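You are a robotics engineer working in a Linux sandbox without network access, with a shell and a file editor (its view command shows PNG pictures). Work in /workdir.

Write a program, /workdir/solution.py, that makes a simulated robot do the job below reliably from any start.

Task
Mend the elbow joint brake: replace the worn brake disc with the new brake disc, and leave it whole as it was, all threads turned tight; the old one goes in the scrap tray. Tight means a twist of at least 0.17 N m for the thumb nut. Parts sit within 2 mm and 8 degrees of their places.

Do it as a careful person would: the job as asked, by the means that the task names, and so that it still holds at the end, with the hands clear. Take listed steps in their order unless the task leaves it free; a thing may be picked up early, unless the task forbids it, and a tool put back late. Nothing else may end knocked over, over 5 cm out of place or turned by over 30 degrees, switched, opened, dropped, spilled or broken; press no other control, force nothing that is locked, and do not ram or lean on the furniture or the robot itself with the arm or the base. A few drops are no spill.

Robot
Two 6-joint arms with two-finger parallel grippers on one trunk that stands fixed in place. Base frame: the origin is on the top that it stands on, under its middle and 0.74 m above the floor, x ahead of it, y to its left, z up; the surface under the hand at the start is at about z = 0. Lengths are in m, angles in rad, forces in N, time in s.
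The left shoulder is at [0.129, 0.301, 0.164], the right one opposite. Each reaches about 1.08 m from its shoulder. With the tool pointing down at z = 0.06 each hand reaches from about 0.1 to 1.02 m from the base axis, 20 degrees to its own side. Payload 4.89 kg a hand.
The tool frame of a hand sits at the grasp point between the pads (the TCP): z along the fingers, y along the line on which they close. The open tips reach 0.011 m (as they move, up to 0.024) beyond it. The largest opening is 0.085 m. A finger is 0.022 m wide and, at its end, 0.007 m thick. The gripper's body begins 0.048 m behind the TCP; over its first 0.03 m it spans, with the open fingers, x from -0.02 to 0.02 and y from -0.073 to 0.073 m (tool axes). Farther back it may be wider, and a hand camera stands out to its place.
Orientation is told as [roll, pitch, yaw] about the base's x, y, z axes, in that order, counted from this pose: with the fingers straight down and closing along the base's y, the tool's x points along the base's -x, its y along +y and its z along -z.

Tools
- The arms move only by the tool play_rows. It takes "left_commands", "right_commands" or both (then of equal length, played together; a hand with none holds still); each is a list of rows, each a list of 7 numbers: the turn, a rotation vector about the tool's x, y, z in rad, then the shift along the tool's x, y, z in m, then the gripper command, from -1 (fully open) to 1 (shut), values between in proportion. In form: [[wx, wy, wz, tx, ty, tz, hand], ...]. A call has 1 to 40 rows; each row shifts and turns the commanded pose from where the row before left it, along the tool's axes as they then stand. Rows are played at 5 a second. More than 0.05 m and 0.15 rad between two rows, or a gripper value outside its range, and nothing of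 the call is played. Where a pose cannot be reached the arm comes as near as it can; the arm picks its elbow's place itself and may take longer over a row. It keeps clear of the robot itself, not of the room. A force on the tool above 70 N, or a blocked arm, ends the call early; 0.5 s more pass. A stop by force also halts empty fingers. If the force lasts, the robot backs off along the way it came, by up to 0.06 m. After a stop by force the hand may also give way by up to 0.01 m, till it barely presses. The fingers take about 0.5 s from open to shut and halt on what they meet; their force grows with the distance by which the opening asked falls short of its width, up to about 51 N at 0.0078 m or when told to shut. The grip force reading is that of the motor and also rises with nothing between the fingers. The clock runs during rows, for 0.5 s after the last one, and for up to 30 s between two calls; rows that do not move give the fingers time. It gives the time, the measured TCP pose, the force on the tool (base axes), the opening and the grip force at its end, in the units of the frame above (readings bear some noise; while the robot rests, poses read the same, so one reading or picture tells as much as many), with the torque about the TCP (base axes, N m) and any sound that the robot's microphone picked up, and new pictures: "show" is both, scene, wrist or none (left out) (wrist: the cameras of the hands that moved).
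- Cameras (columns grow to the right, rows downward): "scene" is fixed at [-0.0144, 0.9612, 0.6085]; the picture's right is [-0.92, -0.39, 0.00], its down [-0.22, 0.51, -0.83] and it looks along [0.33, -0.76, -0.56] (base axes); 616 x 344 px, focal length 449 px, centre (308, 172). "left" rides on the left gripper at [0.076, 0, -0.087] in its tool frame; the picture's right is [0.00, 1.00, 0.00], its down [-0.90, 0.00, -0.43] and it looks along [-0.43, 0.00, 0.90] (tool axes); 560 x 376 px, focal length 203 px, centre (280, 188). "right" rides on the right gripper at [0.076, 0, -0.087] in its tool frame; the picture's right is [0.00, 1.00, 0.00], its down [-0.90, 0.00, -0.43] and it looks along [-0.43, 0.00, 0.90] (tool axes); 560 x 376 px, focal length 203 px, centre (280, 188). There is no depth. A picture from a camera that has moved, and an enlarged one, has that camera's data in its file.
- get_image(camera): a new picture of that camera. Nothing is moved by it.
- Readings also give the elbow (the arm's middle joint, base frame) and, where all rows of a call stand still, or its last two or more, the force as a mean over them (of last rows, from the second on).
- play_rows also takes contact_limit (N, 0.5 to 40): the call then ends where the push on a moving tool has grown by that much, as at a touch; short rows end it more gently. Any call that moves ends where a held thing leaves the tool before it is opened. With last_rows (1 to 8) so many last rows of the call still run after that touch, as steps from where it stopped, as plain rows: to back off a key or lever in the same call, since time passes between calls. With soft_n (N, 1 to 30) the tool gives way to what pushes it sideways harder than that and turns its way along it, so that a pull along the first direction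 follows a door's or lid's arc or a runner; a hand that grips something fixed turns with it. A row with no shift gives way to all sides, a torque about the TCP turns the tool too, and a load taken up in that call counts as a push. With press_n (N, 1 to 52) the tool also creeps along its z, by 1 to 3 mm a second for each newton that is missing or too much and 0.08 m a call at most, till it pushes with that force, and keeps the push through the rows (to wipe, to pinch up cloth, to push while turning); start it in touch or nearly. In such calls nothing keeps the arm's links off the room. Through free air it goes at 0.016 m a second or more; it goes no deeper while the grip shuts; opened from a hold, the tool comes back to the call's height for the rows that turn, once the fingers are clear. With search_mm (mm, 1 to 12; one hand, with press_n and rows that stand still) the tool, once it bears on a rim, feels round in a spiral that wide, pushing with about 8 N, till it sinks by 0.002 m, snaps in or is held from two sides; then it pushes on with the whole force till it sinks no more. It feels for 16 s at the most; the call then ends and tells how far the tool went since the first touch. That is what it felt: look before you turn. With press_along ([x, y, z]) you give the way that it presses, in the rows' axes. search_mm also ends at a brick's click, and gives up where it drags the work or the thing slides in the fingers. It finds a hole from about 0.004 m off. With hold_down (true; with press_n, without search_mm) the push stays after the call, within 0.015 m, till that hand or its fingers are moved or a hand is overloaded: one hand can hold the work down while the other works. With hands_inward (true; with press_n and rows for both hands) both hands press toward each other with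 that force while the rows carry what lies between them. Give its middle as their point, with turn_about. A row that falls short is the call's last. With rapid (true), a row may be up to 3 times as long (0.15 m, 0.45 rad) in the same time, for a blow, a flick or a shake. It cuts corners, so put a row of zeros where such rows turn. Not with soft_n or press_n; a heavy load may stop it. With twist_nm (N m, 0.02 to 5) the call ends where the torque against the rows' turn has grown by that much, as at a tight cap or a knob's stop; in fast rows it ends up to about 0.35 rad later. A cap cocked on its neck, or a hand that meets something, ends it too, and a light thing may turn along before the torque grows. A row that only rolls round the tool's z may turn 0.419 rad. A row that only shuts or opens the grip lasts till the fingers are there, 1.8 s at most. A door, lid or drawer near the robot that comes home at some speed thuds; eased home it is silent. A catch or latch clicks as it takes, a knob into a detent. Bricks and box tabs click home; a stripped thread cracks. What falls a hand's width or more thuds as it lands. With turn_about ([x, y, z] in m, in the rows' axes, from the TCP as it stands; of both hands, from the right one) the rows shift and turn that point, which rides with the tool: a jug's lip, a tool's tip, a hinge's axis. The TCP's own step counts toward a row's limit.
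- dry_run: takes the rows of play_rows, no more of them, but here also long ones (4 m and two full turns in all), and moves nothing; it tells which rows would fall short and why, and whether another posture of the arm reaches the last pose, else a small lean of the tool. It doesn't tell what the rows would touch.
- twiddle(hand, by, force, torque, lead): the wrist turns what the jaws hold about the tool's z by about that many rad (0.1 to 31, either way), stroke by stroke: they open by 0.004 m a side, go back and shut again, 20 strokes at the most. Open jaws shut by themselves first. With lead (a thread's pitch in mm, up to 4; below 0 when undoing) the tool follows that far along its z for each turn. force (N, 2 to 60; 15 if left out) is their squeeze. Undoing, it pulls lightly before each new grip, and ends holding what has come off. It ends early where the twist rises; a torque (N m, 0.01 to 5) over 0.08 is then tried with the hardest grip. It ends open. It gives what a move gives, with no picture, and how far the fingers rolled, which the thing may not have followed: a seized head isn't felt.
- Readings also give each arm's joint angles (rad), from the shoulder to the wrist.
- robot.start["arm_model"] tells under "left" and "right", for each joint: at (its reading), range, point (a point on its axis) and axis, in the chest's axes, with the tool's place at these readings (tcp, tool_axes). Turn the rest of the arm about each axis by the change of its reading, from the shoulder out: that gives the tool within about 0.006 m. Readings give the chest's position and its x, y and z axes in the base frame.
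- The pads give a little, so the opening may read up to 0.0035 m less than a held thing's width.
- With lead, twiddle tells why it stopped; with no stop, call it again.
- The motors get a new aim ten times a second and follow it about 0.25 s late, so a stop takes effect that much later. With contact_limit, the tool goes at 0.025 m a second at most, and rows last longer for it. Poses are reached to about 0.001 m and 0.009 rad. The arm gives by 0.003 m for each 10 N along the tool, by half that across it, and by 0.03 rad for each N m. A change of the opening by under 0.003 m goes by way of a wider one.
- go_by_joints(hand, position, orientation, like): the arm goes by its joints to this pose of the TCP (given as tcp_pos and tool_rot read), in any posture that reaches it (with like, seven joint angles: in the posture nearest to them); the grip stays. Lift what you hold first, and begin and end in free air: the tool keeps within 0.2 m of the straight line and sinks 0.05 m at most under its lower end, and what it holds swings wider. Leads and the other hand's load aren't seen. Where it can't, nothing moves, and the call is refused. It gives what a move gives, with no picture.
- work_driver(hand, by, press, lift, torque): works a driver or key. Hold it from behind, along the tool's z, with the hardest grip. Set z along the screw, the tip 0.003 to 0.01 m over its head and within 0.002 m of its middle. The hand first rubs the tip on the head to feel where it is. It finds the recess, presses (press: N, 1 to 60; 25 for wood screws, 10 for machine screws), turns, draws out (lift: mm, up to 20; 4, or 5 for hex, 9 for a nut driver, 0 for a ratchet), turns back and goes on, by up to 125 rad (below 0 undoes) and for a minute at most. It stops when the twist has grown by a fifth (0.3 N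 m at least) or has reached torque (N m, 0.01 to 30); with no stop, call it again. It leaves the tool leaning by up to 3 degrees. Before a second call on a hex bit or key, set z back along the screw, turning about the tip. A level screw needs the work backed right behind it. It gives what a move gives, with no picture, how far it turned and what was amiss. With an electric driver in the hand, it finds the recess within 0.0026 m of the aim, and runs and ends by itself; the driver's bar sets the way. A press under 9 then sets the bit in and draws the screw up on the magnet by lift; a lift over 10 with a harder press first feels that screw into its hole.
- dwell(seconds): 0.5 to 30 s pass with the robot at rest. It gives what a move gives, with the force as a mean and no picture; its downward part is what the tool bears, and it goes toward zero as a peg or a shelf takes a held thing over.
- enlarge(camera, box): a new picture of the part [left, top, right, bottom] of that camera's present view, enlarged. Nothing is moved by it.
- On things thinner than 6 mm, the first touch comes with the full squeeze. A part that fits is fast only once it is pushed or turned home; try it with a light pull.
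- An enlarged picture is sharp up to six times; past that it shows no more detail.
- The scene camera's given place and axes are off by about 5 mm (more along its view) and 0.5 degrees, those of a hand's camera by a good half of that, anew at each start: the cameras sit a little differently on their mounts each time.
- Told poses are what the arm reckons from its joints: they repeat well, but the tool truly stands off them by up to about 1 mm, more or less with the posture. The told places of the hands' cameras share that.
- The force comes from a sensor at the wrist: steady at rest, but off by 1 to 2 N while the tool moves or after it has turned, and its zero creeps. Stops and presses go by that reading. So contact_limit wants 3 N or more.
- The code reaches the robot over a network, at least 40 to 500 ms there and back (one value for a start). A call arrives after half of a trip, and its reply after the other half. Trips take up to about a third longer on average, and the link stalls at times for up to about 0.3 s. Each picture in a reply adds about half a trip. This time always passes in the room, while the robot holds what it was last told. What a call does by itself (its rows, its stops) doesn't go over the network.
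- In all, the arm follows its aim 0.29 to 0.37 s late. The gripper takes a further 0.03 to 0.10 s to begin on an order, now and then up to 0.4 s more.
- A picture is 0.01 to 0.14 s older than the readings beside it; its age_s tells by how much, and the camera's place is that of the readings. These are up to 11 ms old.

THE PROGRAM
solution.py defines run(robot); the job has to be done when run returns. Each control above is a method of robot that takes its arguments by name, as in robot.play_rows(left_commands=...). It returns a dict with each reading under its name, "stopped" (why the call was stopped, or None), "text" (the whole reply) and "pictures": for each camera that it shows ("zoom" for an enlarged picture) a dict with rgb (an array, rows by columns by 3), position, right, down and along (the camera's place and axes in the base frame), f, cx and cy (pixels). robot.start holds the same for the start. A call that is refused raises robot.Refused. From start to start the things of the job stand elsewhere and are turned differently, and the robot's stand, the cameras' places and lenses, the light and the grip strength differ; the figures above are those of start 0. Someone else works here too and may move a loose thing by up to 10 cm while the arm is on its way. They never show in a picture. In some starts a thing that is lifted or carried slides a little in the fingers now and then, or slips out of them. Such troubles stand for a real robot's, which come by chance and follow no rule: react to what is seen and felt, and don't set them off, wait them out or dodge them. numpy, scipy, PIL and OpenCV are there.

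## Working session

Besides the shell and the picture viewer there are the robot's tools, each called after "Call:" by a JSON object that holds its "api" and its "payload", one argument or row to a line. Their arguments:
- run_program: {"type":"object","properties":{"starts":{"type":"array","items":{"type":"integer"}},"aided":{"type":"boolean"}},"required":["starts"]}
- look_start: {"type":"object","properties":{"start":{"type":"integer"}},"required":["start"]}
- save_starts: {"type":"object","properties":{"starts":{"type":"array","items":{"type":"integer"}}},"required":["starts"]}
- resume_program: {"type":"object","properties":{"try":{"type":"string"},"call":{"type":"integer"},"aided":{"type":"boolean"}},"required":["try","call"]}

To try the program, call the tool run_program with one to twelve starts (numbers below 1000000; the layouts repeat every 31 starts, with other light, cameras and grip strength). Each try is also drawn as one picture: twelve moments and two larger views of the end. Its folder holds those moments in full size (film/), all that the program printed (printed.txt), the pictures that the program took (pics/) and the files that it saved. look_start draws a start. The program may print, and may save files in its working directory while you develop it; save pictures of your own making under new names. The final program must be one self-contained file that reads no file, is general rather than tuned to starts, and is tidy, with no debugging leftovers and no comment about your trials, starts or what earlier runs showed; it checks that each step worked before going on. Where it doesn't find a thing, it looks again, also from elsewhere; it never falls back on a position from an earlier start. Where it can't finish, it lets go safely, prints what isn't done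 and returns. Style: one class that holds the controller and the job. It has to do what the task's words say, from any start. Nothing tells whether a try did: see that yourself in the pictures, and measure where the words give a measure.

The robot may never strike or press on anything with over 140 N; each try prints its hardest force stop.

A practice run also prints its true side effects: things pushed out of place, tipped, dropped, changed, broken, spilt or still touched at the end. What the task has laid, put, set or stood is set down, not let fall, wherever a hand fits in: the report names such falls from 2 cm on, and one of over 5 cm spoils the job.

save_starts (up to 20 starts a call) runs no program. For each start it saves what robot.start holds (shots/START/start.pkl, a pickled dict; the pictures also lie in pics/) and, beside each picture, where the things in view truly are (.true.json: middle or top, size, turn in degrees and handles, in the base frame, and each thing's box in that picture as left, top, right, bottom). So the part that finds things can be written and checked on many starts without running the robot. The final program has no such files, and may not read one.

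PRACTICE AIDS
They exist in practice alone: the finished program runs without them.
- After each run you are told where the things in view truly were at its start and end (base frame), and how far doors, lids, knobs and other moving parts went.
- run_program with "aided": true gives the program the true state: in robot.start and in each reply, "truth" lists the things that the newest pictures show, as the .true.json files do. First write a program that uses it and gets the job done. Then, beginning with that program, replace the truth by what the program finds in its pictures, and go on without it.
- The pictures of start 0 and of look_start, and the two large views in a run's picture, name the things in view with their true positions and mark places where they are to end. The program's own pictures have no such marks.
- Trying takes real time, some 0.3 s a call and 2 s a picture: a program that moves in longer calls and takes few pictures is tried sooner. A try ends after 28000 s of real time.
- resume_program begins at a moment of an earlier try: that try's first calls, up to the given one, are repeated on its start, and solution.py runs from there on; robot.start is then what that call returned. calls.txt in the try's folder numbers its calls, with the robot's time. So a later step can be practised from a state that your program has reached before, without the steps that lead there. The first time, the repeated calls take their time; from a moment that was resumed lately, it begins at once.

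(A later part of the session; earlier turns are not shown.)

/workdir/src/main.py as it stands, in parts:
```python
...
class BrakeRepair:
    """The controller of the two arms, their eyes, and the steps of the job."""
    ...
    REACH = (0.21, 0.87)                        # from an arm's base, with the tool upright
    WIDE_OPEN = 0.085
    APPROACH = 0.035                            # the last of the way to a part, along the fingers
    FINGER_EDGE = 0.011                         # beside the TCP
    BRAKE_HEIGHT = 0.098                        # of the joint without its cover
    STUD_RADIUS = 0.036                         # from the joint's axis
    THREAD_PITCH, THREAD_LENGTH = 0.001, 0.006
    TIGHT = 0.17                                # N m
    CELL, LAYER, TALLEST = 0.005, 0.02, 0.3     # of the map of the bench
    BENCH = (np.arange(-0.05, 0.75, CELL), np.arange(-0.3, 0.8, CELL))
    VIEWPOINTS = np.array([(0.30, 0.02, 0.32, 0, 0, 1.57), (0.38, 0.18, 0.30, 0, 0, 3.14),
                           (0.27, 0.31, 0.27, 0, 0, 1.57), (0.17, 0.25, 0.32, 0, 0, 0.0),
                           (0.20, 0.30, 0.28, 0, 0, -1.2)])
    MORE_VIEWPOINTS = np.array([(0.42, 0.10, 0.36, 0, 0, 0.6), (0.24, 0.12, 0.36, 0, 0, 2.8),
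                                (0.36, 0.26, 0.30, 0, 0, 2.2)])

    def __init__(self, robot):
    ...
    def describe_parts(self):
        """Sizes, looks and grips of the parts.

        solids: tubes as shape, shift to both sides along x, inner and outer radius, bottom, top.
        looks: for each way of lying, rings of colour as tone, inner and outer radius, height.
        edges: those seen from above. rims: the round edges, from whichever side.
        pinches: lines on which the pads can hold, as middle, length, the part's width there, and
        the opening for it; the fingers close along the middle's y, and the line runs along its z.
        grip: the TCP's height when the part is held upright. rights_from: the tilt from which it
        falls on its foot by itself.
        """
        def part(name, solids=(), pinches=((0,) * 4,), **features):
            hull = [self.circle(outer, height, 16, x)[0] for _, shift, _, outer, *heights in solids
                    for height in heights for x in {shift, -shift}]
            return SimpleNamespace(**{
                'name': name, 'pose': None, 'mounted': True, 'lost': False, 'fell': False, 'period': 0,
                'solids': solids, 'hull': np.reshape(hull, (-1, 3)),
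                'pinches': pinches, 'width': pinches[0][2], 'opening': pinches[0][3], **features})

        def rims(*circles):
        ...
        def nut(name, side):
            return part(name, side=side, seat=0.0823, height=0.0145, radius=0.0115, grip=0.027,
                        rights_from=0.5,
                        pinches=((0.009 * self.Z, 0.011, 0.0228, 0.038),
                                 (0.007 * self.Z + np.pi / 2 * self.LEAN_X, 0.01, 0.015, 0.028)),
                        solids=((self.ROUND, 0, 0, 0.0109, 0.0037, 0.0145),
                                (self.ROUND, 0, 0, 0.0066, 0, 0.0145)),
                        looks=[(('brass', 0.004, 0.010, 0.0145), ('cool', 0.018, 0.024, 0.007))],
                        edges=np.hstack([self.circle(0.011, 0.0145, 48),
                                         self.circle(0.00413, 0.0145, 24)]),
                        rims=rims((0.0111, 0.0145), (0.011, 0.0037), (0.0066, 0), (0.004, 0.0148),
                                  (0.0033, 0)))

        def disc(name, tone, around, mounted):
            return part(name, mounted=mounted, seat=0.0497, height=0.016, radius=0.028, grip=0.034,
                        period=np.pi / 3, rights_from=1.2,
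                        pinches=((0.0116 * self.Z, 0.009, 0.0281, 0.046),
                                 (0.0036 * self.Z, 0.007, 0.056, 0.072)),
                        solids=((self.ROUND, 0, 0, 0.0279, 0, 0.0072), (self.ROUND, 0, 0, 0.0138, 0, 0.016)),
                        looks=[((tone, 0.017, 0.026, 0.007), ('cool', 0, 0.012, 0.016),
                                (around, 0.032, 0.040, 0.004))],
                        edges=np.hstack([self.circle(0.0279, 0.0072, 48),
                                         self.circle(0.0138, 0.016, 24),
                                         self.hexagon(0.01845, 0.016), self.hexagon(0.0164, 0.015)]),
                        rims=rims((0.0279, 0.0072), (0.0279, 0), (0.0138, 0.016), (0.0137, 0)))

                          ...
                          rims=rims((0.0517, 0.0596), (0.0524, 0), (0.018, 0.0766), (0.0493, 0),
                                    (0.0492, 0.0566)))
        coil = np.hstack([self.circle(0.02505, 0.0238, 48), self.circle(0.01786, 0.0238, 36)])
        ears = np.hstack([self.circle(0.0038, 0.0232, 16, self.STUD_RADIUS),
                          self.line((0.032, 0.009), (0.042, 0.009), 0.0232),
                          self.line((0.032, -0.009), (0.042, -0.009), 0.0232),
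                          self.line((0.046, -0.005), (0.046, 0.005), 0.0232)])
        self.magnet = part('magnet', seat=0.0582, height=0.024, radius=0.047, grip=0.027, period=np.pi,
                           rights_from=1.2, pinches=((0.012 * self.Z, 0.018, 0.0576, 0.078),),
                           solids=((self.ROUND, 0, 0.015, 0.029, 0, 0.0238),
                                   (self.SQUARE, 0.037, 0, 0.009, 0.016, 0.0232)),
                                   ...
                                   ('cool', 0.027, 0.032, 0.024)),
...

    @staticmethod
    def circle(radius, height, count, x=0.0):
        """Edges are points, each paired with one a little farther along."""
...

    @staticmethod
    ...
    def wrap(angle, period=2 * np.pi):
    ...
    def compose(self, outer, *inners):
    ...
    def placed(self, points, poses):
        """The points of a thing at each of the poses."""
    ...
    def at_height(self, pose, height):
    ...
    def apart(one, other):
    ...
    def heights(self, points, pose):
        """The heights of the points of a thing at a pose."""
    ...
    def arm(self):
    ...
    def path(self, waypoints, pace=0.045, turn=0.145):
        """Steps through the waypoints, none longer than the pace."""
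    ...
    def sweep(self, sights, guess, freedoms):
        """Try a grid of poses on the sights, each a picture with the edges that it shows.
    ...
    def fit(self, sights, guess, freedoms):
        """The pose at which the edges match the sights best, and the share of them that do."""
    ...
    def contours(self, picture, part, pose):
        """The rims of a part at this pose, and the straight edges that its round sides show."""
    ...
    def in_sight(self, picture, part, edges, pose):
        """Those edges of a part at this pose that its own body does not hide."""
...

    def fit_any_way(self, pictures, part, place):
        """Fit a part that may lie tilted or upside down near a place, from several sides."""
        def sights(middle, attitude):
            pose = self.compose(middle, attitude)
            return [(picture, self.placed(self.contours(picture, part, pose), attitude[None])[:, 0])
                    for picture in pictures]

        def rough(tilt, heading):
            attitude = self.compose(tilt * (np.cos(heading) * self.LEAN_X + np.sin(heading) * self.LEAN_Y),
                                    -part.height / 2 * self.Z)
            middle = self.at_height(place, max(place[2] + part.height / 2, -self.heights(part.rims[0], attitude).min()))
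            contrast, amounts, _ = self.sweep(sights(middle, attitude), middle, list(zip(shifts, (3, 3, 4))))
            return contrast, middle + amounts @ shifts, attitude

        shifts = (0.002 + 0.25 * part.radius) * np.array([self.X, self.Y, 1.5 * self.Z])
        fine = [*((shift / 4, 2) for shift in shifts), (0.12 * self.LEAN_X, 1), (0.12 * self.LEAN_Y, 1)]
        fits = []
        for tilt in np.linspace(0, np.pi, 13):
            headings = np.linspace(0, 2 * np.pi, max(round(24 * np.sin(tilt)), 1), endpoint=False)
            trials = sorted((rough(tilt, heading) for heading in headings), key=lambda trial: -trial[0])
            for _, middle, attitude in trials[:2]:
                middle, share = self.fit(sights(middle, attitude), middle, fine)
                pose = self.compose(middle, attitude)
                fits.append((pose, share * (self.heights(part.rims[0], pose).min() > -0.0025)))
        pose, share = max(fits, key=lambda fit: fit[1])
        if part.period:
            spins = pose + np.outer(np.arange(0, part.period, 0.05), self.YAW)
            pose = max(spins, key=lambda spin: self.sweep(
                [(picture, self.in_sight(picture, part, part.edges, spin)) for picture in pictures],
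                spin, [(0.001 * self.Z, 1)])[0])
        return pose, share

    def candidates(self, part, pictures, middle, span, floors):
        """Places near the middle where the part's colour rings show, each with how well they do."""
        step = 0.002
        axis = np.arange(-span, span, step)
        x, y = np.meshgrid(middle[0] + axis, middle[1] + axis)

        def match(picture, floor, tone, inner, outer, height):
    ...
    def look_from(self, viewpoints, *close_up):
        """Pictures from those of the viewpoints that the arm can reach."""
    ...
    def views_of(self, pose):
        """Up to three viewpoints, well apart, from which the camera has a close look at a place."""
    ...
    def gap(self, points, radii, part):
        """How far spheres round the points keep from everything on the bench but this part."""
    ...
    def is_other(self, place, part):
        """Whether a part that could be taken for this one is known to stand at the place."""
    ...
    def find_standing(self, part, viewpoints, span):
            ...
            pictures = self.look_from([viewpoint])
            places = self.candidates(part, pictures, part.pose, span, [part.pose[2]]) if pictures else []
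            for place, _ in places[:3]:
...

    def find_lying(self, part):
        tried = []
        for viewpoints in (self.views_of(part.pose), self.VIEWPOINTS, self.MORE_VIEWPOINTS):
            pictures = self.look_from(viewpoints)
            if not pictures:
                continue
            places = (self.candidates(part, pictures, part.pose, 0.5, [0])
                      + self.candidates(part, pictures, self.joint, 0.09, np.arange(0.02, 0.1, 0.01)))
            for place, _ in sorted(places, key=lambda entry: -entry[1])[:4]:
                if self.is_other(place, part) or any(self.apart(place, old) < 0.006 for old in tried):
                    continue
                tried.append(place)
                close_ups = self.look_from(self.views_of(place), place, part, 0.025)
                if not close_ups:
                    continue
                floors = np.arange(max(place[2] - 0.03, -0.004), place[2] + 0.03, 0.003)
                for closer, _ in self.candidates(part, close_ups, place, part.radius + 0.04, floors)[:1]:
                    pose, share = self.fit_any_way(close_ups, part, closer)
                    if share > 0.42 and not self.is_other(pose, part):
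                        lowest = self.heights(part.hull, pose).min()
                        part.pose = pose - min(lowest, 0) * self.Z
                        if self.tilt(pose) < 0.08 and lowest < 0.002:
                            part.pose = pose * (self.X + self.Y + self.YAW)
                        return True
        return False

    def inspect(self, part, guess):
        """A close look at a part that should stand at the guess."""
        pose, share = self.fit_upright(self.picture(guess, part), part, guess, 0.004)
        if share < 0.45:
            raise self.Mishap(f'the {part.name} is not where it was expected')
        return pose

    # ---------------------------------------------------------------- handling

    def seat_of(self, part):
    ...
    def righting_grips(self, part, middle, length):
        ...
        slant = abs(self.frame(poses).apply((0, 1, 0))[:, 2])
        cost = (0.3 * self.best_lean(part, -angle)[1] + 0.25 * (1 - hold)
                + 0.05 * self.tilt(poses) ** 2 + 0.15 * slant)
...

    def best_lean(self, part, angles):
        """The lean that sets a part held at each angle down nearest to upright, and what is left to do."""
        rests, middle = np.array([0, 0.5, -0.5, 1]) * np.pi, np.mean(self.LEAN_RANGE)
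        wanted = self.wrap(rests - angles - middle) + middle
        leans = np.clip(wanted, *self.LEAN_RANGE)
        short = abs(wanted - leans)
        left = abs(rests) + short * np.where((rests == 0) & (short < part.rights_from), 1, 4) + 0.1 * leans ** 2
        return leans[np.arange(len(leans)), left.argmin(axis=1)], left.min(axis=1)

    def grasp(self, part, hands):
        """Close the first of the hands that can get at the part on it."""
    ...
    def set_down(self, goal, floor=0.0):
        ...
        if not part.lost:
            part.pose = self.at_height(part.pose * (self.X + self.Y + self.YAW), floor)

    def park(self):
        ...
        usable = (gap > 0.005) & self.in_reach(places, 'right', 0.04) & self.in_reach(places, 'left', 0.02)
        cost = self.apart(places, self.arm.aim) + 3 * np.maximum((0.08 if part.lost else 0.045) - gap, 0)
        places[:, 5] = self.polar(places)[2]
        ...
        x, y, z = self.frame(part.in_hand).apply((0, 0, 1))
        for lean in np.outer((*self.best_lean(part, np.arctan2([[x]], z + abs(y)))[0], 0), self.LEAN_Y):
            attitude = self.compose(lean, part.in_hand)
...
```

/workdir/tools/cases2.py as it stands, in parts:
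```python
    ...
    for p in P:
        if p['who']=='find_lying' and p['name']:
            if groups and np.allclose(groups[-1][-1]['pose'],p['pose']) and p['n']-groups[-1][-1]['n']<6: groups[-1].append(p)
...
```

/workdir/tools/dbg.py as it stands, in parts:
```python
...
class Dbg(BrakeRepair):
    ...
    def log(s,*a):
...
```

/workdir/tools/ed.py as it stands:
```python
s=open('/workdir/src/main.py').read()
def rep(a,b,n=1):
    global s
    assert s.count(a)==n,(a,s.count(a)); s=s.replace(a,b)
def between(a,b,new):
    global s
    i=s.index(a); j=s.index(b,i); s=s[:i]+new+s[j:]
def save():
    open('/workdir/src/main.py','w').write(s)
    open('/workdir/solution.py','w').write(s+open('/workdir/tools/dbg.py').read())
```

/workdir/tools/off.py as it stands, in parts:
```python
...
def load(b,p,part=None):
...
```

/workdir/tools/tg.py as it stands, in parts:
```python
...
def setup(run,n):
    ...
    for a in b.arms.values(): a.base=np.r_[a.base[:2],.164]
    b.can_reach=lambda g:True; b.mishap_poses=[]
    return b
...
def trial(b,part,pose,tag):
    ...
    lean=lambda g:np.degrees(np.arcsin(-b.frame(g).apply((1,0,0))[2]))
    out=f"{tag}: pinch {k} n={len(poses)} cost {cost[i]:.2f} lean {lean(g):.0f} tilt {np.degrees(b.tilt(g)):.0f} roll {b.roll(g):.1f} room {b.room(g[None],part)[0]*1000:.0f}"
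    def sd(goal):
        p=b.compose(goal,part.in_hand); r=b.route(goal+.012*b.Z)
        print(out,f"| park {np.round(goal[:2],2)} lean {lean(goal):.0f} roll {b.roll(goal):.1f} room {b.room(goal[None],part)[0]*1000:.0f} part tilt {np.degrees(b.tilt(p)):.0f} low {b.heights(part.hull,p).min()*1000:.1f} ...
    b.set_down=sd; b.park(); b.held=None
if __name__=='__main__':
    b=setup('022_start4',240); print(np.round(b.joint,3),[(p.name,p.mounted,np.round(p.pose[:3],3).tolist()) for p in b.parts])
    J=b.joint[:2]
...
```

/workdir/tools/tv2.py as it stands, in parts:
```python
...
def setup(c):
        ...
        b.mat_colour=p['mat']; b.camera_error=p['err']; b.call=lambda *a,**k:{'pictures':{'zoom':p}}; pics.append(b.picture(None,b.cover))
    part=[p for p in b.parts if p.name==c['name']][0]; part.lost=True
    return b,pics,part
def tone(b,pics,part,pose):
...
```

```bash
cd /workdir && python - <<'E'
import glob,re,numpy as np
for f in sorted(glob.glob('runs/0[12]*/log.txt')):
    L=open(f).read().split('\n'); 
    for i,l in enumerate(L):
        if l.startswith('MISHAP') and 'slipped' in l:
            ind='induced' in l
            c=[x for x in L[max(i-4,0):i] if ' p=' in x]
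            if not c: continue
            c=c[-1]; p=np.array(re.search(r' p=([-\d.,]+)',c).group(1).split(','),float)
            nxt=[x for x in L[i:i+120] if 'TRUE' in x and ('ANY' in x or 'FIT' in x) and l.split('the ')[1].split(' slipped')[0] in x]
            t=re.search(r'TRUE (\[.*?\]) y\S+ t(\S+)',nxt[0]) if nxt else None
            q=np.array(eval(t.group(1)))*1000 if t else None
            if not ind or (t and np.hypot(*(q-p)[:2])>70): print(f.split('/')[1][:11],'ind' if ind else 'NAT',l.split('the ')[1].split(' slipped')[0][-9:],c.split()[3][-14:],p.round().astype(int).tolist(),'->',q.round().astype(int).tolist() if t else None,t and t.group(2),t and int(np.hypot(*(q-p)[:2])))
E
```

```text
Traceback (most recent call last):
  File "<stdin>", line 9, in <module>
AttributeError: 'NoneType' object has no attribute 'group'
```

```bash
cd /workdir && cat > tools/slips.py <<'E'
import glob,re,sys,numpy as np
for f in sorted(sum([glob.glob(f'runs/{g}/log.txt') for g in sys.argv[1:]],[])):
    L=open(f).read().split('\n'); 
    for i,l in enumerate(L):
        if l.startswith('MISHAP') and 'slipped' in l:
            ind='induced' in l
            c=[x for x in L[max(i-4,0):i] if re.search(r' p=[-\d]',x)]
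            if not c: continue
            c=c[-1]; p=np.array(re.search(r' p=([-\d.,]+)',c).group(1).split(','),float)
            nxt=[x for x in L[i:i+120] if 'TRUE' in x and ('ANY' in x or 'FIT' in x) and l.split('the ')[1].split(' slipped')[0] in x]
            t=re.search(r'TRUE (\[.*?\]) y\S+ t(\S+)',nxt[0]) if nxt else None
            q=np.array(eval(t.group(1)))*1000 if t else None
            if not ind or (t and np.hypot(*(q-p)[:2])>70): print(f.split('/')[1][:11],'ind' if ind else 'NAT',l.split('the ')[1].split(' slipped')[0][-9:],c.split()[3][-14:],p.round().astype(int).tolist(),'->',q.round().astype(int).tolist() if t else None,t and t.group(2),t and int(np.hypot(*(q-p)[:2])))
E
python tools/slips.py '02*'
```

```text
021_start13 NAT thumb nut et_down/travel [380, 111, 134] -> [374, 120, 12] 90 11
021_start13 NAT worn disc et_down/travel [379, 434, 138] -> [376, 358, 8] 0 75
021_start5 NAT cover remove/lift [274, 175, 168] -> [274, 175, 83] 0 0
022_start10 ind magnet et_down/travel [386, 184, 132] -> [466, 225, 12] 180 89
022_start11 ind cover put_on/travel [303, 215, 192] -> [-22, 292, 41] 172 334
022_start12 ind thumb nut et_down/travel [312, 141, 133] -> [323, 261, 90] 0 120
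022_start15 ind cover et_down/travel [229, 219, 192] -> [26, 219, 53] 90 202
022_start17 NAT new disc lift/lift [234, 380, 46] -> [235, 380, 8] 0 0
022_start17 NAT magnet put_on/travel [143, 32, 132] -> [132, 7, 12] 0 27
022_start17 NAT thumb nut put_on/travel [274, 168, 132] -> [295, 143, 8] 180 33
022_start2 ind thumb nut et_down/travel [273, 220, 133] -> [273, 311, 90] 0 91
022_start4 ind new disc put_on/travel [238, 183, 140] -> [234, 50, 8] 180 132
022_start5 NAT new disc put_on/travel [204, 168, 138] -> [150, 151, 8] 0 56
022_start6 ind cover et_down/travel [207, 250, 191] -> [131, 85, 39] 180 181
024_start12 ind magnet et_down/travel [368, 166, 132] -> [519, 90, 12] 0 169
024_start12 ind worn disc et_down/travel [282, 334, 138] -> [367, 418, 8] 0 119
024_start14 ind magnet put_on/travel [335, 204, 132] -> [402, 53, 12] 180 165
024_start14 ind thumb nut put_on/travel [324, 289, 131] -> [448, 417, 12] 90 178
024_start14 ind cover put_on/travel [248, 210, 191] -> [134, 210, 39] 0 114
024_start16 NAT cover lift/lift [273, 277, 162] -> [273, 275, 84] 0 1
024_start19 ind cover et_down/travel [217, 214, 192] -> [110, 212, 39] 180 106
024_start6 NAT thumb nut lift/lift [272, 311, 134] -> [273, 311, 96] 0 0
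024_start6 NAT cover put_on/travel [202, 241, 192] -> [302, 76, 39] 180 193
024_start7 ind cover et_down/travel [215, 215, 191] -> [96, 201, 39] 180 119
024_start7 NAT cover et_down/travel [116, 176, 135] -> [8, 188, 39] 180 108
024_start7 ind new disc put_on/travel [323, 228, 140] -> [194, 137, 8] 180 157
024_start7 NAT thumb nut put_on/travel [353, 323, 132] -> [316, 335, 8] 180 39
024_start9 ind thumb nut et_down/travel [232, 237, 134] -> [110, 188, 11] 158 131
```

```bash
cd /workdir && python - <<'E'
import sys; sys.path.insert(0,'tools')
from ed import *
between("    def best_lean(self, part, angles):","    def grasp(",'''    def best_lean(self, part, angles):
        """The lean that sets a part held at each angle down nearest to upright, and the tilt left."""
        middle = np.mean(self.LEAN_RANGE)
        wanted = self.wrap(-angles - middle) + middle
        short = wanted - np.clip(wanted, *self.LEAN_RANGE)
        on_side = np.sign(short) * np.pi / 2 * (abs(short) > part.topples_from)
        leans = np.clip(wanted - on_side, *self.LEAN_RANGE)
        return leans, abs(wanted - leans)

''')
rep("cost = (0.3 * self.best_lean(part, -angle)[1] + 0.25 * (1 - hold)","cost = (0.4 * self.best_lean(part, -angle[:, 0])[1] + 0.25 * (1 - hold)")
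rep("(*self.best_lean(part, np.arctan2([[x]], z + abs(y)))[0], 0)","(self.best_lean(part, np.arctan2(x, z + abs(y)))[0], 0)")
rep('''        grip: the TCP's height when the part is held upright. rights_from: the tilt from which it
        falls on its foot by itself.''','''        grip: the TCP's height when the part is held upright. topples_from: the tilt beyond which it
        is better laid on its side than let go.''')
rep("'period': 0,\n","'period': 0,\n                'topples_from': np.pi,\n")
rep("                        rights_from=0.5,\n","")
rep(" rights_from=1.2,\n","\n")
rep("rights_from=1.2, pinches","pinches")
rep("rights_from=0.5,","topples_from=0.6,")
rep("cost = self.apart(places, self.arm.aim) + 3 * np.maximum((0.08 if part.lost else 0.045) - gap, 0)",
"""cost = (self.apart(places, self.arm.aim) + 3 * np.maximum((0.1 if part.lost else 0.045) - gap, 0)
                + 1.5 * np.maximum(self.FROM_EDGE - places[:, 0], 0))""")
rep("    CELL, LAYER, TALLEST","    FROM_EDGE = 0.2                             # parts are best set down so far in on the bench\n    CELL, LAYER, TALLEST")
save()
E
grep -n "rights_from" src/main.py; sed -i 's/room {b.room(g\[None\],part)\[0\]\*1000:.0f}/room {np.round(b.room(g[None],part)[:,0]*1000).tolist()}/; s/room {b.room(goal\[None\],part)\[0\]\*1000:.0f}/room {np.round(b.room(goal[None],part)[:,0]*1000).tolist()}/; s/lambda g:True/lambda *g:True/' tools/tg.py; python - <<'E'
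s=open('/workdir/tools/tg.py').read()
s=s.replace("b=setup('022_start4',240)","b=setup(sys.argv[1],int(sys.argv[2]))")
open('/workdir/tools/tg.py','w').write(s)
E
OMP_NUM_THREADS=1 python tools/tg.py 024_start9 240 | sed 's/\.0\([],]\)/\1/g'
```

```text
[ 0.273  0.274  0.     0.     0.    -1.568] [('cover', False, [0.454, 0.074, 0]), ('first thumb nut', False, [0.273, 0.154, 0]), ('second thumb nut', False, [0.232, 0.237, 0.107]), ('magnet', True, [0.273, 0.274, 0.058]), ('worn disc', True, [0.273, 0.274, 0.05]), ('new disc', False, [0.108, 0.143, 0])]
w disc flip: pinch 1 n=3120 cost 0.49 lean -50 tilt 50 roll -1.8 room [6, 35] | park [0.24 0.03] lean 68 roll 1.5 room [26, 22] part tilt 62 low 0.0 route z 71 1.0s 0.1s
w disc flip by joint: pinch 1 n=3120 cost 0.49 lean -50 tilt 50 roll 0.3 room [13, 45] | park [0.24 0.03] lean 68 roll 1.5 room [26, 22] part tilt 62 low -0.0 route z 161 1.0s 0.1s
w disc side: pinch 0 n=265 cost 0.13 lean -20 tilt 20 roll 1.1 room [54, 60] | park [0.19 0.03] lean 68 roll 0.8 room [18, 14] part tilt 2 low 0.0 route z 72 0.4s 0.1s
w disc side2: pinch 0 n=256 cost 0.16 lean -20 tilt 22 roll -2.3 room [16, 94] | park [0.19 0.03] lean 68 roll 0.8 room [18, 14] part tilt 2 low 0.0 route z 71 0.4s 0.1s
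w disc t20: pinch 0 n=1105 cost 0.13 lean -1 tilt 6 roll -1.3 room [16, 75] | park [0.21 0.01] lean -20 roll -0.8 room [36, 40] part tilt 0 low 0.0 route z 67 0.5s 0.1s
magnet flip: pinch 0 n=2396 cost 0.61 lean -40 tilt 40 roll 1.8 room [11, 50] | park [0.19 0.03] lean 68 roll 0.8 room [18, 13] part tilt 72 low -0.0 route z 67 0.6s 0.0s
magnet flip by joint: pinch 0 n=2396 cost 0.56 lean -50 tilt 50 roll 0.0 room [15, 44] | park [0.19 0.03] lean 68 roll 0.8 room [17, 13] part tilt 62 low 0.0 route z 73 0.6s 0.0s
magnet side: pinch 0 n=519 cost 0.22 lean -10 tilt 10 roll 1.0 room [50, 92] | park [0.13 0.02] lean 68 roll -0.8 room [3, 25] part tilt 12 low 3.5 route z 67 0.4s 0.0s
magnet side2: pinch 0 n=325 cost 0.24 lean -10 tilt 11 roll -2.3 room [50, 40] | park [0.13 0.02] lean 68 roll -0.8 room [3, 23] part tilt 12 low 2.3 route z 70 0.4s 0.0s
magnet t20: pinch 0 n=1974 cost 0.03 lean -1 tilt 6 roll -1.3 room [16, 69] | park [0.21 0.01] lean -20 roll -0.8 room [21, 38] part tilt 0 low 3.1 route z 40 0.5s 0.0s
mb nut flip: pinch 0 n=208 cost 0.73 lean -30 tilt 30 roll -0.3 room [1, 34] | park [0.19 0.03] lean 68 roll 0.8 room [7, 16] part tilt 82 low 7.1 route z 115 0.4s 0.1s
mb nut flip by joint: pinch 0 n=208 cost 0.61 lean -50 tilt 50 roll 0.3 room [4, 47] | park [0.3  0.05] lean 68 roll 1.5 room [11, 29] part tilt 62 low 6.5 route z 52 0.4s 0.1s
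mb nut side: pinch 0 n=148 cost 0.29 lean 0 tilt 1 roll 1.1 room [1, 78] | park [0.19 0.03] lean 68 roll 0.8 room [16, 13] part tilt 22 low -0.0 route z 55 0.4s 0.1s
mb nut side2: pinch 0 n=98 cost 0.14 lean -20 tilt 21 roll -2.3 room [-4, 39] | park [0.19 0.03] lean 68 roll 0.8 room [8, 15] part tilt 2 low 1.0 route z 57 0.4s 0.1s
mb nut t20: pinch 0 n=526 cost 0.06 lean -10 tilt 10 roll -1.6 room [-4, 42] | park [0.21 0.02] lean -30 roll -2.4 room [28, 80] part tilt 0 low -0.0 route z 56 0.4s 0.1s
cover flip: pinch 1 n=1728 cost 0.64 lean -30 tilt 30 roll 1.6 room [96, 50] | park [0.16 0.04] lean 60 roll 0.6 room [39, 33] part tilt 90 low -0.0 route z 119 0.9s 0.0s
cover flip by joint: pinch 1 n=1728 cost 0.64 lean -30 tilt 30 roll -0.0 room [35, 50] | park [0.16 0.04] lean 60 roll 0.6 room [39, 33] part tilt 90 low 0.0 route z 104 0.9s 0.0s
cover side: pinch 0 n=1310 cost 0.09 lean -10 tilt 10 roll 1.2 room [24, 50] | park [0.19 0.02] lean 68 roll 0.8 room [29, 31] part tilt 12 low 0.0 route z 113 0.4s 0.0s
cover side2: pinch 0 n=1310 cost 0.04 lean -20 tilt 21 roll -2.4 room [26, 62] | park [0.19 0.03] lean 68 roll 0.8 room [24, 30] part tilt 2 low 0.0 route z 123 0.4s 0.0s
cover t20: pinch 0 n=5902 cost 0.00 lean 0 tilt 1 roll -1.5 room [86, 189] | park [0.21 0.01] lean -20 roll -0.8 room [61, 42] part tilt 0 low -0.0 route z 113 0.9s 0.0s
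nut plate up: pinch 0 n=4530 cost 0.12 lean -10 tilt 11 roll -0.0 room [2, 3] | park [0.29 0.16] lean -10 roll 0.0 room [24, 97] part tilt 0 low -0.0 route z 123 0.8s 0.1s
nut plate side NO GRIP
nut housing flip: pinch 0 n=7200 cost 0.85 lean -0 tilt 0 roll -1.0 room [-0, 21] | park [0.3  0.07] lean 68 roll 1.5 room [18, 27] part tilt 112 low 4.8 route z 145 0.9s 0.1s
nut housing side: pinch 0 n=3280 cost 0.43 lean -0 tilt 3 roll -1.6 room [3, 37] | park [0.31 0.15] lean -49 roll 0.0 room [31, 54] part tilt 41 low 0.0 route z 120 0.6s 0.1s
disc on shaft: pinch 1 n=7520 cost 0.03 lean 25 tilt 27 roll 1.0 room [-2, 37] | park [0.24 0.15] lean 40 roll -2.3 room [33, 45] part tilt 0 low 10.9 route z 162 1.4s 0.1s
disc flip on shaft: pinch 1 n=7416 cost 0.37 lean -58 tilt 59 roll 1.0 room [-2, 35] | park [0.11 0.17] lean 68 roll -1.5 room [30, 34] part tilt 42 low -0.0 route z 222 1.3s 0.1s
```

```bash
cd /workdir && for i in $(seq 56); do pgrep -f tv4.py >/dev/null || break; sleep 10; done; pgrep -f tv4.py | wc -l; cat v/tv4.log
```

```text
3
```

```bash
cd /workdir; pgrep -f tv4.py | wc -l; cat v/tv4.log; ls -la v/fits.pkl; python -c "import ast;ast.parse(open('src/main.py').read());print('ok')"; grep -n "def best_lean\|def free_hand\|def arm_points\|def contours\|FROM_EDGE" src/main.py
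```

```text
0
-rw-r--r-- 1 agent agent 3052135 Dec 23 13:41 v/fits.pkl
ok
42:    FROM_EDGE = 0.2                             # parts are best set down so far in on the bench
296:    def arm_points(self, poses):
463:    def free_hand(self):
597:    def contours(self, picture, part, pose):
920:    def best_lean(self, part, angles):
1001:                + 1.5 * np.maximum(self.FROM_EDGE - places[:, 0], 0))
```

```bash
cd /workdir && cat > tools/rank.py <<'E'
import pickle,numpy as np
C=[{k:v for k,v in c.items() if k!='pics'} for c in pickle.load(open('v/all.pkl','rb'))]; R=pickle.load(open('v/fits.pkl','rb'))
def ok(c,f): return np.linalg.norm(f['mid']-c['centre'])<.0035 and abs(f['tilt']-c['tilt'])<8
rules={'share':lambda f:f['share'],'c1':lambda f:f['c1'],'c2':lambda f:f['c2'],'s*c1':lambda f:f['share']*f['c1'],'s*c2':lambda f:f['share']*f['c2'],
 's*c2^2':lambda f:f['share']*f['c2']**2,'s*c1^2':lambda f:f['share']*f['c1']**2,'s*t':lambda f:f['share']*f['tone'],'s*c2*t':lambda f:f['share']*f['c2']*f['tone'],'s*c2^2*t':lambda f:f['share']*f['c2']**2*f['tone'],'s*c2^3':lambda f:f['share']*f['c2']**3}
for it in (0,1):
  for name,rule in rules.items():
    bad=[];marg=[]
    for k,c in enumerate(C):
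        if c['tilt']<0 or not R[k]: continue
        F=[r['its'][it] for r in R[k] if r['its'][it]['low']>-.003]
        if not F: bad.append(k); continue
        b=max(F,key=rule)
        if not ok(c,b): bad.append(k)
        else:
            W=[rule(f) for f in F if np.linalg.norm(f['mid']-c['centre'])>.005 or abs(f['tilt']-c['tilt'])>14]
            if W: marg.append(max(W)/rule(b))
    print(it,name.ljust(9),'bad',bad,'margins',np.round(sorted(marg)[-4:],2))
print('no candidate',[k for k,c in enumerate(C) if c['tilt']>=0 and not R[k]])
E
python tools/rank.py
```

```text
0 share     bad [66, 127, 181] margins [0.92 0.98 0.98 0.99]
0 c1        bad [66] margins [0.91 0.93 0.93 0.94]
0 c2        bad [66] margins [0.91 0.91 0.96 0.97]
0 s*c1      bad [66] margins [0.86 0.87 0.9  0.94]
0 s*c2      bad [66] margins [0.87 0.88 0.88 0.95]
0 s*c2^2    bad [66] margins [0.75 0.77 0.84 0.9 ]
0 s*c1^2    bad [66] margins [0.76 0.77 0.79 0.88]
0 s*t       bad [25, 55, 56, 66, 72, 103, 135] margins [0.91 0.94 0.94 0.99]
0 s*c2*t    bad [66, 72] margins [0.87 0.88 0.91 0.92]
0 s*c2^2*t  bad [66] margins [0.74 0.76 0.77 0.9 ]
0 s*c2^3    bad [66] margins [0.68 0.69 0.76 0.86]
1 share     bad [66, 127, 142, 171, 181] margins [0.91 0.93 0.96 0.97]
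1 c1        bad [66, 171] margins [0.92 0.93 0.93 0.94]
1 c2        bad [66] margins [0.93 0.94 0.96 0.98]
1 s*c1      bad [66, 171] margins [0.84 0.87 0.9  0.95]
1 s*c2      bad [66, 171] margins [0.84 0.85 0.91 0.97]
1 s*c2^2    bad [66, 171] margins [0.72 0.78 0.81 0.91]
1 s*c1^2    bad [66, 171] margins [0.76 0.78 0.79 0.89]
1 s*t       bad [25, 50, 55, 56, 66, 72, 103, 116, 135, 171] margins [0.92 0.93 0.97 0.99]
1 s*c2*t    bad [66, 72, 171] margins [0.89 0.9  0.93 0.93]
1 s*c2^2*t  bad [66, 171] margins [0.77 0.78 0.83 0.94]
1 s*c2^3    bad [66, 171] margins [0.66 0.72 0.72 0.86]
no candidate []
```

```bash
cd /workdir && cat >> tools/rank.py <<'E'
print()
rule=lambda f:f['share']*f['c2']**2
rows={}
for k,c in enumerate(C):
    F=[r['its'][0] for r in R[k] if r['its'][0]['low']>-.003]
    if not F: continue
    b=max(F,key=rule); rows.setdefault((c['name'].replace('first ','').replace('second ',''),c['tilt']>=0),[]).append((round(b['share'],2),round(b['tone8'],2),round(b['c2'],2),k))
    if k==66: print(c['run'],c['n'],c['name'],c['centre'],c['tilt'],b['mid'],b['tilt'])
for key in sorted(rows):
    r=rows[key]
    if key[1]: print(key,len(r),'min share',[tuple(map(float,x)) for x in sorted(r)[:3]],'min tone',[tuple(map(float,x)) for x in sorted(r,key=lambda x:x[1])[:3]])
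    else: print(key,len(r),'top',[tuple(map(float,x)) for x in sorted(r,key=lambda x:-x[0]*x[1])[:5]])
E
python tools/rank.py | sed -n '24,$p' | sed 's/\.0)/)/g'
```

```text
022_start2 144 first thumb nut [0.273, 0.311, 0.09] 0 [0.27533459 0.27827939 0.06140407] 90.03404850888317
('cover', False) 38 top [(0.55, 0.47999998927116394, 0.29, 43), (0.52, 0.47999998927116394, 0.29, 94), (0.52, 0.4699999988079071, 0.29, 41), (0.47, 0.47999998927116394, 0.29, 37), (0.22, 0.9700000286102295, 0.12, 91)]
('cover', True) 21 min share [(0.29, 0.9599999785423279, 0.17, 171), (0.47, 0.9599999785423279, 0.22, 142), (0.48, 0.9399999976158142, 0.25, 166)] min tone [(0.82, 0.30000001192092896, 0.29, 141), (0.87, 0.6600000262260437, 0.28, 169), (0.84, 0.6700000166893005, 0.27, 87)]
('magnet', False) 22 top [(0.35, 0.6200000047683716, 0.24, 108), (0.34, 0.6200000047683716, 0.22, 109), (0.33, 0.5400000214576721, 0.23, 151), (0.35, 0.46000000834465027, 0.23, 150), (0.25, 0.5600000023841858, 0.11, 110)]
('magnet', True) 17 min share [(0.39, 0.7099999785423279, 0.26, 149), (0.52, 0.2199999988079071, 0.33, 61), (0.52, 0.6499999761581421, 0.37, 96)] min tone [(0.78, 0.07999999821186066, 0.43, 144), (0.73, 0.20999999344348907, 0.35, 145), (0.64, 0.20999999344348907, 0.36, 148)]
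('new disc', True) 13 min share [(0.54, 0.5600000023841858, 0.39, 164), (0.65, 0.5600000023841858, 0.39, 118), (0.66, 0.5600000023841858, 0.4, 179)] min tone [(0.77, 0.550000011920929, 0.42, 73), (0.71, 0.550000011920929, 0.42, 75), (0.72, 0.5600000023841858, 0.37, 50)]
('thumb nut', False) 19 top [(0.38, 0.8899999856948853, 0.18, 3), (0.33, 0.8999999761581421, 0.15, 2), (0.25, 1.0, 0.12, 1), (0.24, 1.0, 0.14, 9), (0.35, 0.6800000071525574, 0.3, 189)]
('thumb nut', True) 26 min share [(0.32, 0.6000000238418579, 0.31, 66), (0.35, 0.9700000286102295, 0.38, 127), (0.41, 0.9900000095367432, 0.37, 185)] min tone [(0.32, 0.6000000238418579, 0.31, 66), (0.55, 0.8399999737739563, 0.46, 181), (0.58, 0.8999999761581421, 0.44, 160)]
('worn disc', False) 9 top [(0.35, 0.9700000286102295, 0.12, 32), (0.31, 1.0, 0.12, 31), (0.32, 0.8199999928474426, 0.13, 30), (0.27, 0.9599999785423279, 0.14, 33), (0.34, 0.4399999976158142, 0.28, 28)]
('worn disc', True) 15 min share [(0.42, 0.6100000143051147, 0.34, 59), (0.6, 0.5099999904632568, 0.38, 135), (0.61, 0.47999998927116394, 0.35, 136)] min tone [(0.63, 0.41999998688697815, 0.35, 25), (0.7, 0.41999998688697815, 0.46, 105), (0.64, 0.4699999988079071, 0.36, 8)]
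```

```bash
cd /workdir && cat > tools/rank2.py <<'E'
import sys; sys.path[:0]=['tools','.']
from nutdim import *
C=[{k:v for k,v in c.items() if k!='pics'} for c in pickle.load(open('v/all.pkl','rb'))]; R=pickle.load(open('v/fits.pkl','rb'))
S={}
def state(run,n):
    if run not in S: S[run]=pickle.load(open(f'runs/{run}/states.pkl','rb'))
    st=S[run]; k=max(x for x in st if x<=n); old=pickle.loads(st[k])
    b=BrakeRepair.__new__(BrakeRepair); b.describe_parts(); b.joint=old['joint']; b.housing.pose=b.joint; b.map=old['map']
    for p,o in zip(b.parts,old['parts']): p.pose=o.pose if o.mounted else None
    return b
rule=lambda f:f['share']*f['c2']**2
rows=[]
for k,c in enumerate(C):
    if not R[k]: continue
    b=state(c['run'],c['n']); part=[p for p in b.parts if p.name==c['name']][0]; mid=np.array([0,0,part.height/2])
    F=[r['its'][0] for r in R[k] if r['its'][0]['low']>-.003]
    if not F: continue
    f=max(F,key=rule)
    g=b.gap(b.placed(mid+.8*(part.hull-mid),f['pose'][None]),0,part); hull=b.placed(part.hull,f['pose'][None])
    sup=min(b.gap(hull,0,part).min(),hull[...,2].min())
    rows.append((c['tilt']>=0 and k!=66,round(f['share']*f['c2'],3),k,c['name'][-9:],round(f['share'],2),round(float(f['tone8']),2),round(float((g<-.002).mean()),2),round(float(g.min()*1000)),round(sup*1000)))
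fmt=lambda r:' '.join(str(x)[:9] for x in r[1:])
print('score k name share tone inside deepest support')
print('TRUE lowest'); [print(fmt(r)) for r in sorted([r for r in rows if r[0]])[:7]]
print('TRUE inside'); [print(fmt(r)) for r in sorted([r for r in rows if r[0]],key=lambda r:r[7])[:4]]
print('TRUE support'); [print(fmt(r)) for r in sorted([r for r in rows if r[0]],key=lambda r:-r[8])[:5]]
print('FALSE'); [print(fmt(r)) for r in sorted([r for r in rows if not r[0]])[::-1][:34]]
E
python tools/rank2.py
```

```text
score k name share tone inside deepest support
TRUE lowest
0.05 171 cover 0.29 0.96 0.0 70 0
0.101 149 magnet 0.39 0.71 0.0 6 -17
0.102 142 cover 0.47 0.96 0.0 96 1
0.105 14 cover 0.69 0.94 0.0 0 -1
0.121 166 cover 0.48 0.94 0.0 54 0
0.133 55 cover 0.56 0.85 0.0 40 1
0.133 127 thumb nut 0.35 0.97 0.0 5 1
TRUE inside
0.105 14 cover 0.69 0.94 0.0 0 -1
0.209 17 thumb nut 0.5 0.91 0.0 0 0
0.265 50 new disc 0.72 0.56 0.0 0 0
0.249 56 worn disc 0.68 0.54 0.0 0 0
TRUE support
0.287 49 worn disc 0.72 0.59 0.0 50 4
0.325 105 worn disc 0.7 0.42 0.0 156 2
0.255 160 thumb nut 0.58 0.9 0.0 1 2
0.133 55 cover 0.56 0.85 0.0 40 1
0.133 127 thumb nut 0.35 0.97 0.0 5 1
FALSE
0.157 43 cover 0.55 0.48 0.17 -11 -3
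0.151 94 cover 0.52 0.48 0.17 -11 -3
0.151 41 cover 0.52 0.47 0.17 -12 -3
0.142 24 magnet 0.49 0.06 0.0 114 22
0.135 37 cover 0.47 0.48 0.17 -11 -3
0.114 175 cover 0.43 0.39 0.17 -12 -3
0.112 23 magnet 0.45 0.08 0.0 113 -6
0.108 190 thumb nut 0.36 0.56 0.75 -8 -7
0.108 93 cover 0.42 0.48 0.17 -12 -4
0.105 189 thumb nut 0.35 0.68 0.77 -7 -5
0.105 120 magnet 0.41 0.01 0.65 -15 -18
0.101 77 cover 0.39 0.46 0.19 -11 -4
0.101 66 thumb nut 0.32 0.6 0.56 -7 -7
0.1 52 cover 0.42 0.44 0.19 -13 -5
0.097 28 worn disc 0.34 0.44 0.0 0 0
0.096 21 magnet 0.51 0.03 0.0 117 12
0.09 111 magnet 0.43 0.27 0.06 -6 -8
0.084 29 worn disc 0.31 0.4 0.0 0 0
0.083 108 magnet 0.35 0.62 0.93 -19 -22
0.08 150 magnet 0.35 0.46 0.97 -25 -24
0.079 19 magnet 0.39 0.04 0.0 124 -6
0.077 109 magnet 0.34 0.62 0.93 -19 -22
0.076 151 magnet 0.33 0.54 0.92 -18 -21
0.075 76 cover 0.31 0.46 0.22 -14 -6
0.074 81 cover 0.39 0.31 0.42 -25 -19
0.073 102 magnet 0.41 0.0 0.0 50 20
0.068 3 thumb nut 0.38 0.89 0.0 0 0
0.065 84 cover 0.32 0.36 0.51 -21 -17
0.064 186 thumb nut 0.3 0.63 0.0 35 -2
0.061 79 cover 0.32 0.3 0.39 -20 -24
0.06 27 worn disc 0.33 0.03 0.0 0 0
0.057 86 cover 0.32 0.3 0.19 -15 -24
0.056 40 cover 0.32 0.2 0.19 -10 -20
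0.054 98 magnet 0.3 0.12 0.0 50 -6
```

```bash
cd /workdir && python - <<'E'
import sys; sys.path.insert(0,'tools')
from ed import *
between("    def fit_any_way(self, pictures, part, place):","    def candidates(",'''    def fit_any_way(self, pictures, part, place):
        """The pose of a part that may lie any way up near a place, and how well the pictures match."""
        def sights(middle, attitude):
            pose = self.compose(middle, attitude)
            return [(picture, self.placed(self.contours(picture, part, pose), attitude[None])[:, 0])
                    for picture in pictures]

        def rough(tilt, heading):
            lean = tilt * (np.cos(heading) * self.LEAN_X + np.sin(heading) * self.LEAN_Y)
            attitude = self.compose(lean, -part.height / 2 * self.Z)
            height = max(place[2] + part.height / 2, -self.heights(part.rims[0], attitude).min())
            middle = self.at_height(place, height)
            contrast, amounts, _ = self.sweep(sights(middle, attitude), middle, coarse)
            return contrast, middle + amounts @ shifts, attitude

        def refined(middle, attitude):
            middle, share = self.fit(sights(middle, attitude), middle, fine)
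            contrast = self.sweep(sights(middle, attitude), middle, [(shifts[0] / 8, 1)])[0]
            pose = self.compose(middle, attitude)
            return pose, share * contrast * self.has_room(part, pose), contrast

        shifts = (0.002 + 0.25 * part.radius) * np.array([self.X, self.Y, 1.5 * self.Z])
        coarse = list(zip(shifts, (3, 3, 4)))
        fine = [*((way / 4, 2) for way in shifts), (0.12 * self.LEAN_X, 1), (0.12 * self.LEAN_Y, 1)]
        fits = []
        for tilt in np.linspace(0, np.pi, 13):
            headings = np.linspace(0, 2 * np.pi, max(round(24 * np.sin(tilt)), 1), endpoint=False)
            trials = sorted((rough(tilt, heading) for heading in headings), key=lambda t: -t[0])
            fits += [refined(*trial[1:]) for trial in trials[:2]]
        pose, match, _ = max(fits, key=lambda fit: fit[1] * fit[2])
        if part.period:
            spins = pose + np.outer(np.arange(0, part.period, 0.05), self.YAW)
            pose = max(spins, key=lambda spin: self.sweep(
                [(picture, self.in_sight(picture, part, part.edges, spin)) for picture in pictures],
                spin, [(0.001 * self.Z, 1)])[0])
        return pose, match

''')
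between("    def find_lying(self, part):","    def inspect(",'''    def find_lying(self, part):
        """Look closely at the likeliest places; the longer the search, the less of a match will do."""
        tried, pose, match = [], None, 0
        for viewpoints, enough in ((self.views_of(part.pose), 0.1), (self.VIEWPOINTS, 0.07),
                                   (self.MORE_VIEWPOINTS, 0.04)):
            pictures = self.look_from(viewpoints)
            places = (self.candidates(part, pictures, part.pose, 0.5, [0])
                      + self.candidates(part, pictures, self.joint, 0.09, np.arange(2, 10) / 100))
            for place, _ in sorted(places, key=lambda entry: -entry[1])[:4]:
                if match < 0.14 and not (self.is_other(place, part)
                                         or any(self.apart(place, old) < 0.006 for old in tried)):
                    tried.append(place)
                    pose, match = max((pose, match), self.examine(part, place), key=lambda f: f[1])
            if match > enough:
                lowest = self.heights(part.hull, pose).min()
                stands = self.tilt(pose) < 0.08 and lowest < 0.002
                part.pose = self.standing(pose, 0) if stands else pose - min(lowest, 0) * self.Z
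                return True
        return False

    def examine(self, part, place):
        """The pose and match of a part at a place where it may lie, from close-ups."""
        close_ups = self.look_from(self.views_of(place), place, part, 0.025)
        floors = np.arange(max(place[2] - 0.03, -0.004), place[2] + 0.03, 0.003)
        closer = self.candidates(part, close_ups, place, part.radius + 0.04, floors)
        return self.fit_any_way(close_ups, part, closer[0][0]) if closer else (place, 0)

    def has_room(self, part, pose):
        """Whether a part could be at this pose, neither in the bench nor in something else."""
        middle = np.array([0, 0, part.height / 2])
        core = self.placed(middle + 0.8 * (part.hull - middle), pose[None])
        return (self.heights(part.rims[0], pose).min() > -0.003
                and self.gap(core, 0, part).min() > -0.004 and not self.is_other(pose, part))

''')
rep('''        step = 0.002
        axis = np.arange(-span, span, step)''','''        if not pictures:
            return []
        step = 0.002
        axis = np.arange(-span, span, step)''')
rep("[part.pose[2]]) if pictures else []","[part.pose[2]])")
rep("part.pose = self.at_height(part.pose * (self.X + self.Y + self.YAW), floor)","part.pose = self.standing(part.pose, floor)")
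rep('''    @staticmethod
    def apart(''','''    def standing(self, pose, height):
        return self.at_height(pose * (self.X + self.Y + self.YAW), height)

    @staticmethod
    def apart(''')
save()
E
sed -i "s/p\['who'\]=='find_lying'/p['who'] in('find_lying','examine')/" tools/cases.py tools/cases2.py
python - <<'E'
s=open('/workdir/tools/tv2.py').read()
s=s.replace("part.lost=True\n","part.lost=True; b.gap=lambda p,*a:np.ones(1); b.is_other=lambda *a:False\n",1)
open('/workdir/tools/tv2.py','w').write(s)
E
OMP_NUM_THREADS=1 python tools/tv2.py v/all.pkl 127 149 171 181; sed -n '/def is_other/,/def find_standing/p' src/main.py
```

```text
127 mb nut t 90 got  88 e=[0, 0, 0] col 0.92 share 0.13 tone 0.97 15s 
149 magnet t 90 got  90 e=[0, -1, -1] col 0.75 share 0.10 tone 0.67 13s 
171 cover  t 90 got  89 e=[-1, 1, 0] col 0.85 share 0.05 tone 0.96 13s 
181 mb nut t158 got 160 e=[0, -1, -1] col 0.64 share 0.26 tone 0.84 14s 
    def is_other(self, place, part):
        """Whether a part that could be taken for this one is known to stand at the place."""
        return part is not self.tray and any(
            self.apart(place, other.pose) < 0.01 and abs(place[2] - other.pose[2]) < 0.02
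            for other in self.parts if other is not part and (other in self.nuts or not other.mounted))

    def find(self, part):
        """Look for a loose part: first standing near its last place, then lying anywhere."""
        self.use('right')
        part.lost = part.lost or not self.find_standing(part, self.views_of(part.pose), 0.18)
        if part.lost and not (self.find_standing(part, [*self.VIEWPOINTS, *self.MORE_VIEWPOINTS], 0.5)
                              if part is self.tray else self.find_lying(part)):
            raise self.Mishap(f'the {part.name} is not to be seen')
        part.lost = part.mounted or self.tilt(part.pose) > 0

    def find_standing(self, part, viewpoints, span):
```

```bash
cd /workdir && python - <<'E'
import sys; sys.path.insert(0,'tools')
from ed import *
save()
E
echo "INJECT={'cover':.4,'magnet':.5,'disc':.45,'nut':.4}; SEED=2" >> solution.py; python -c "import solution"
```

```text
(no output)
```

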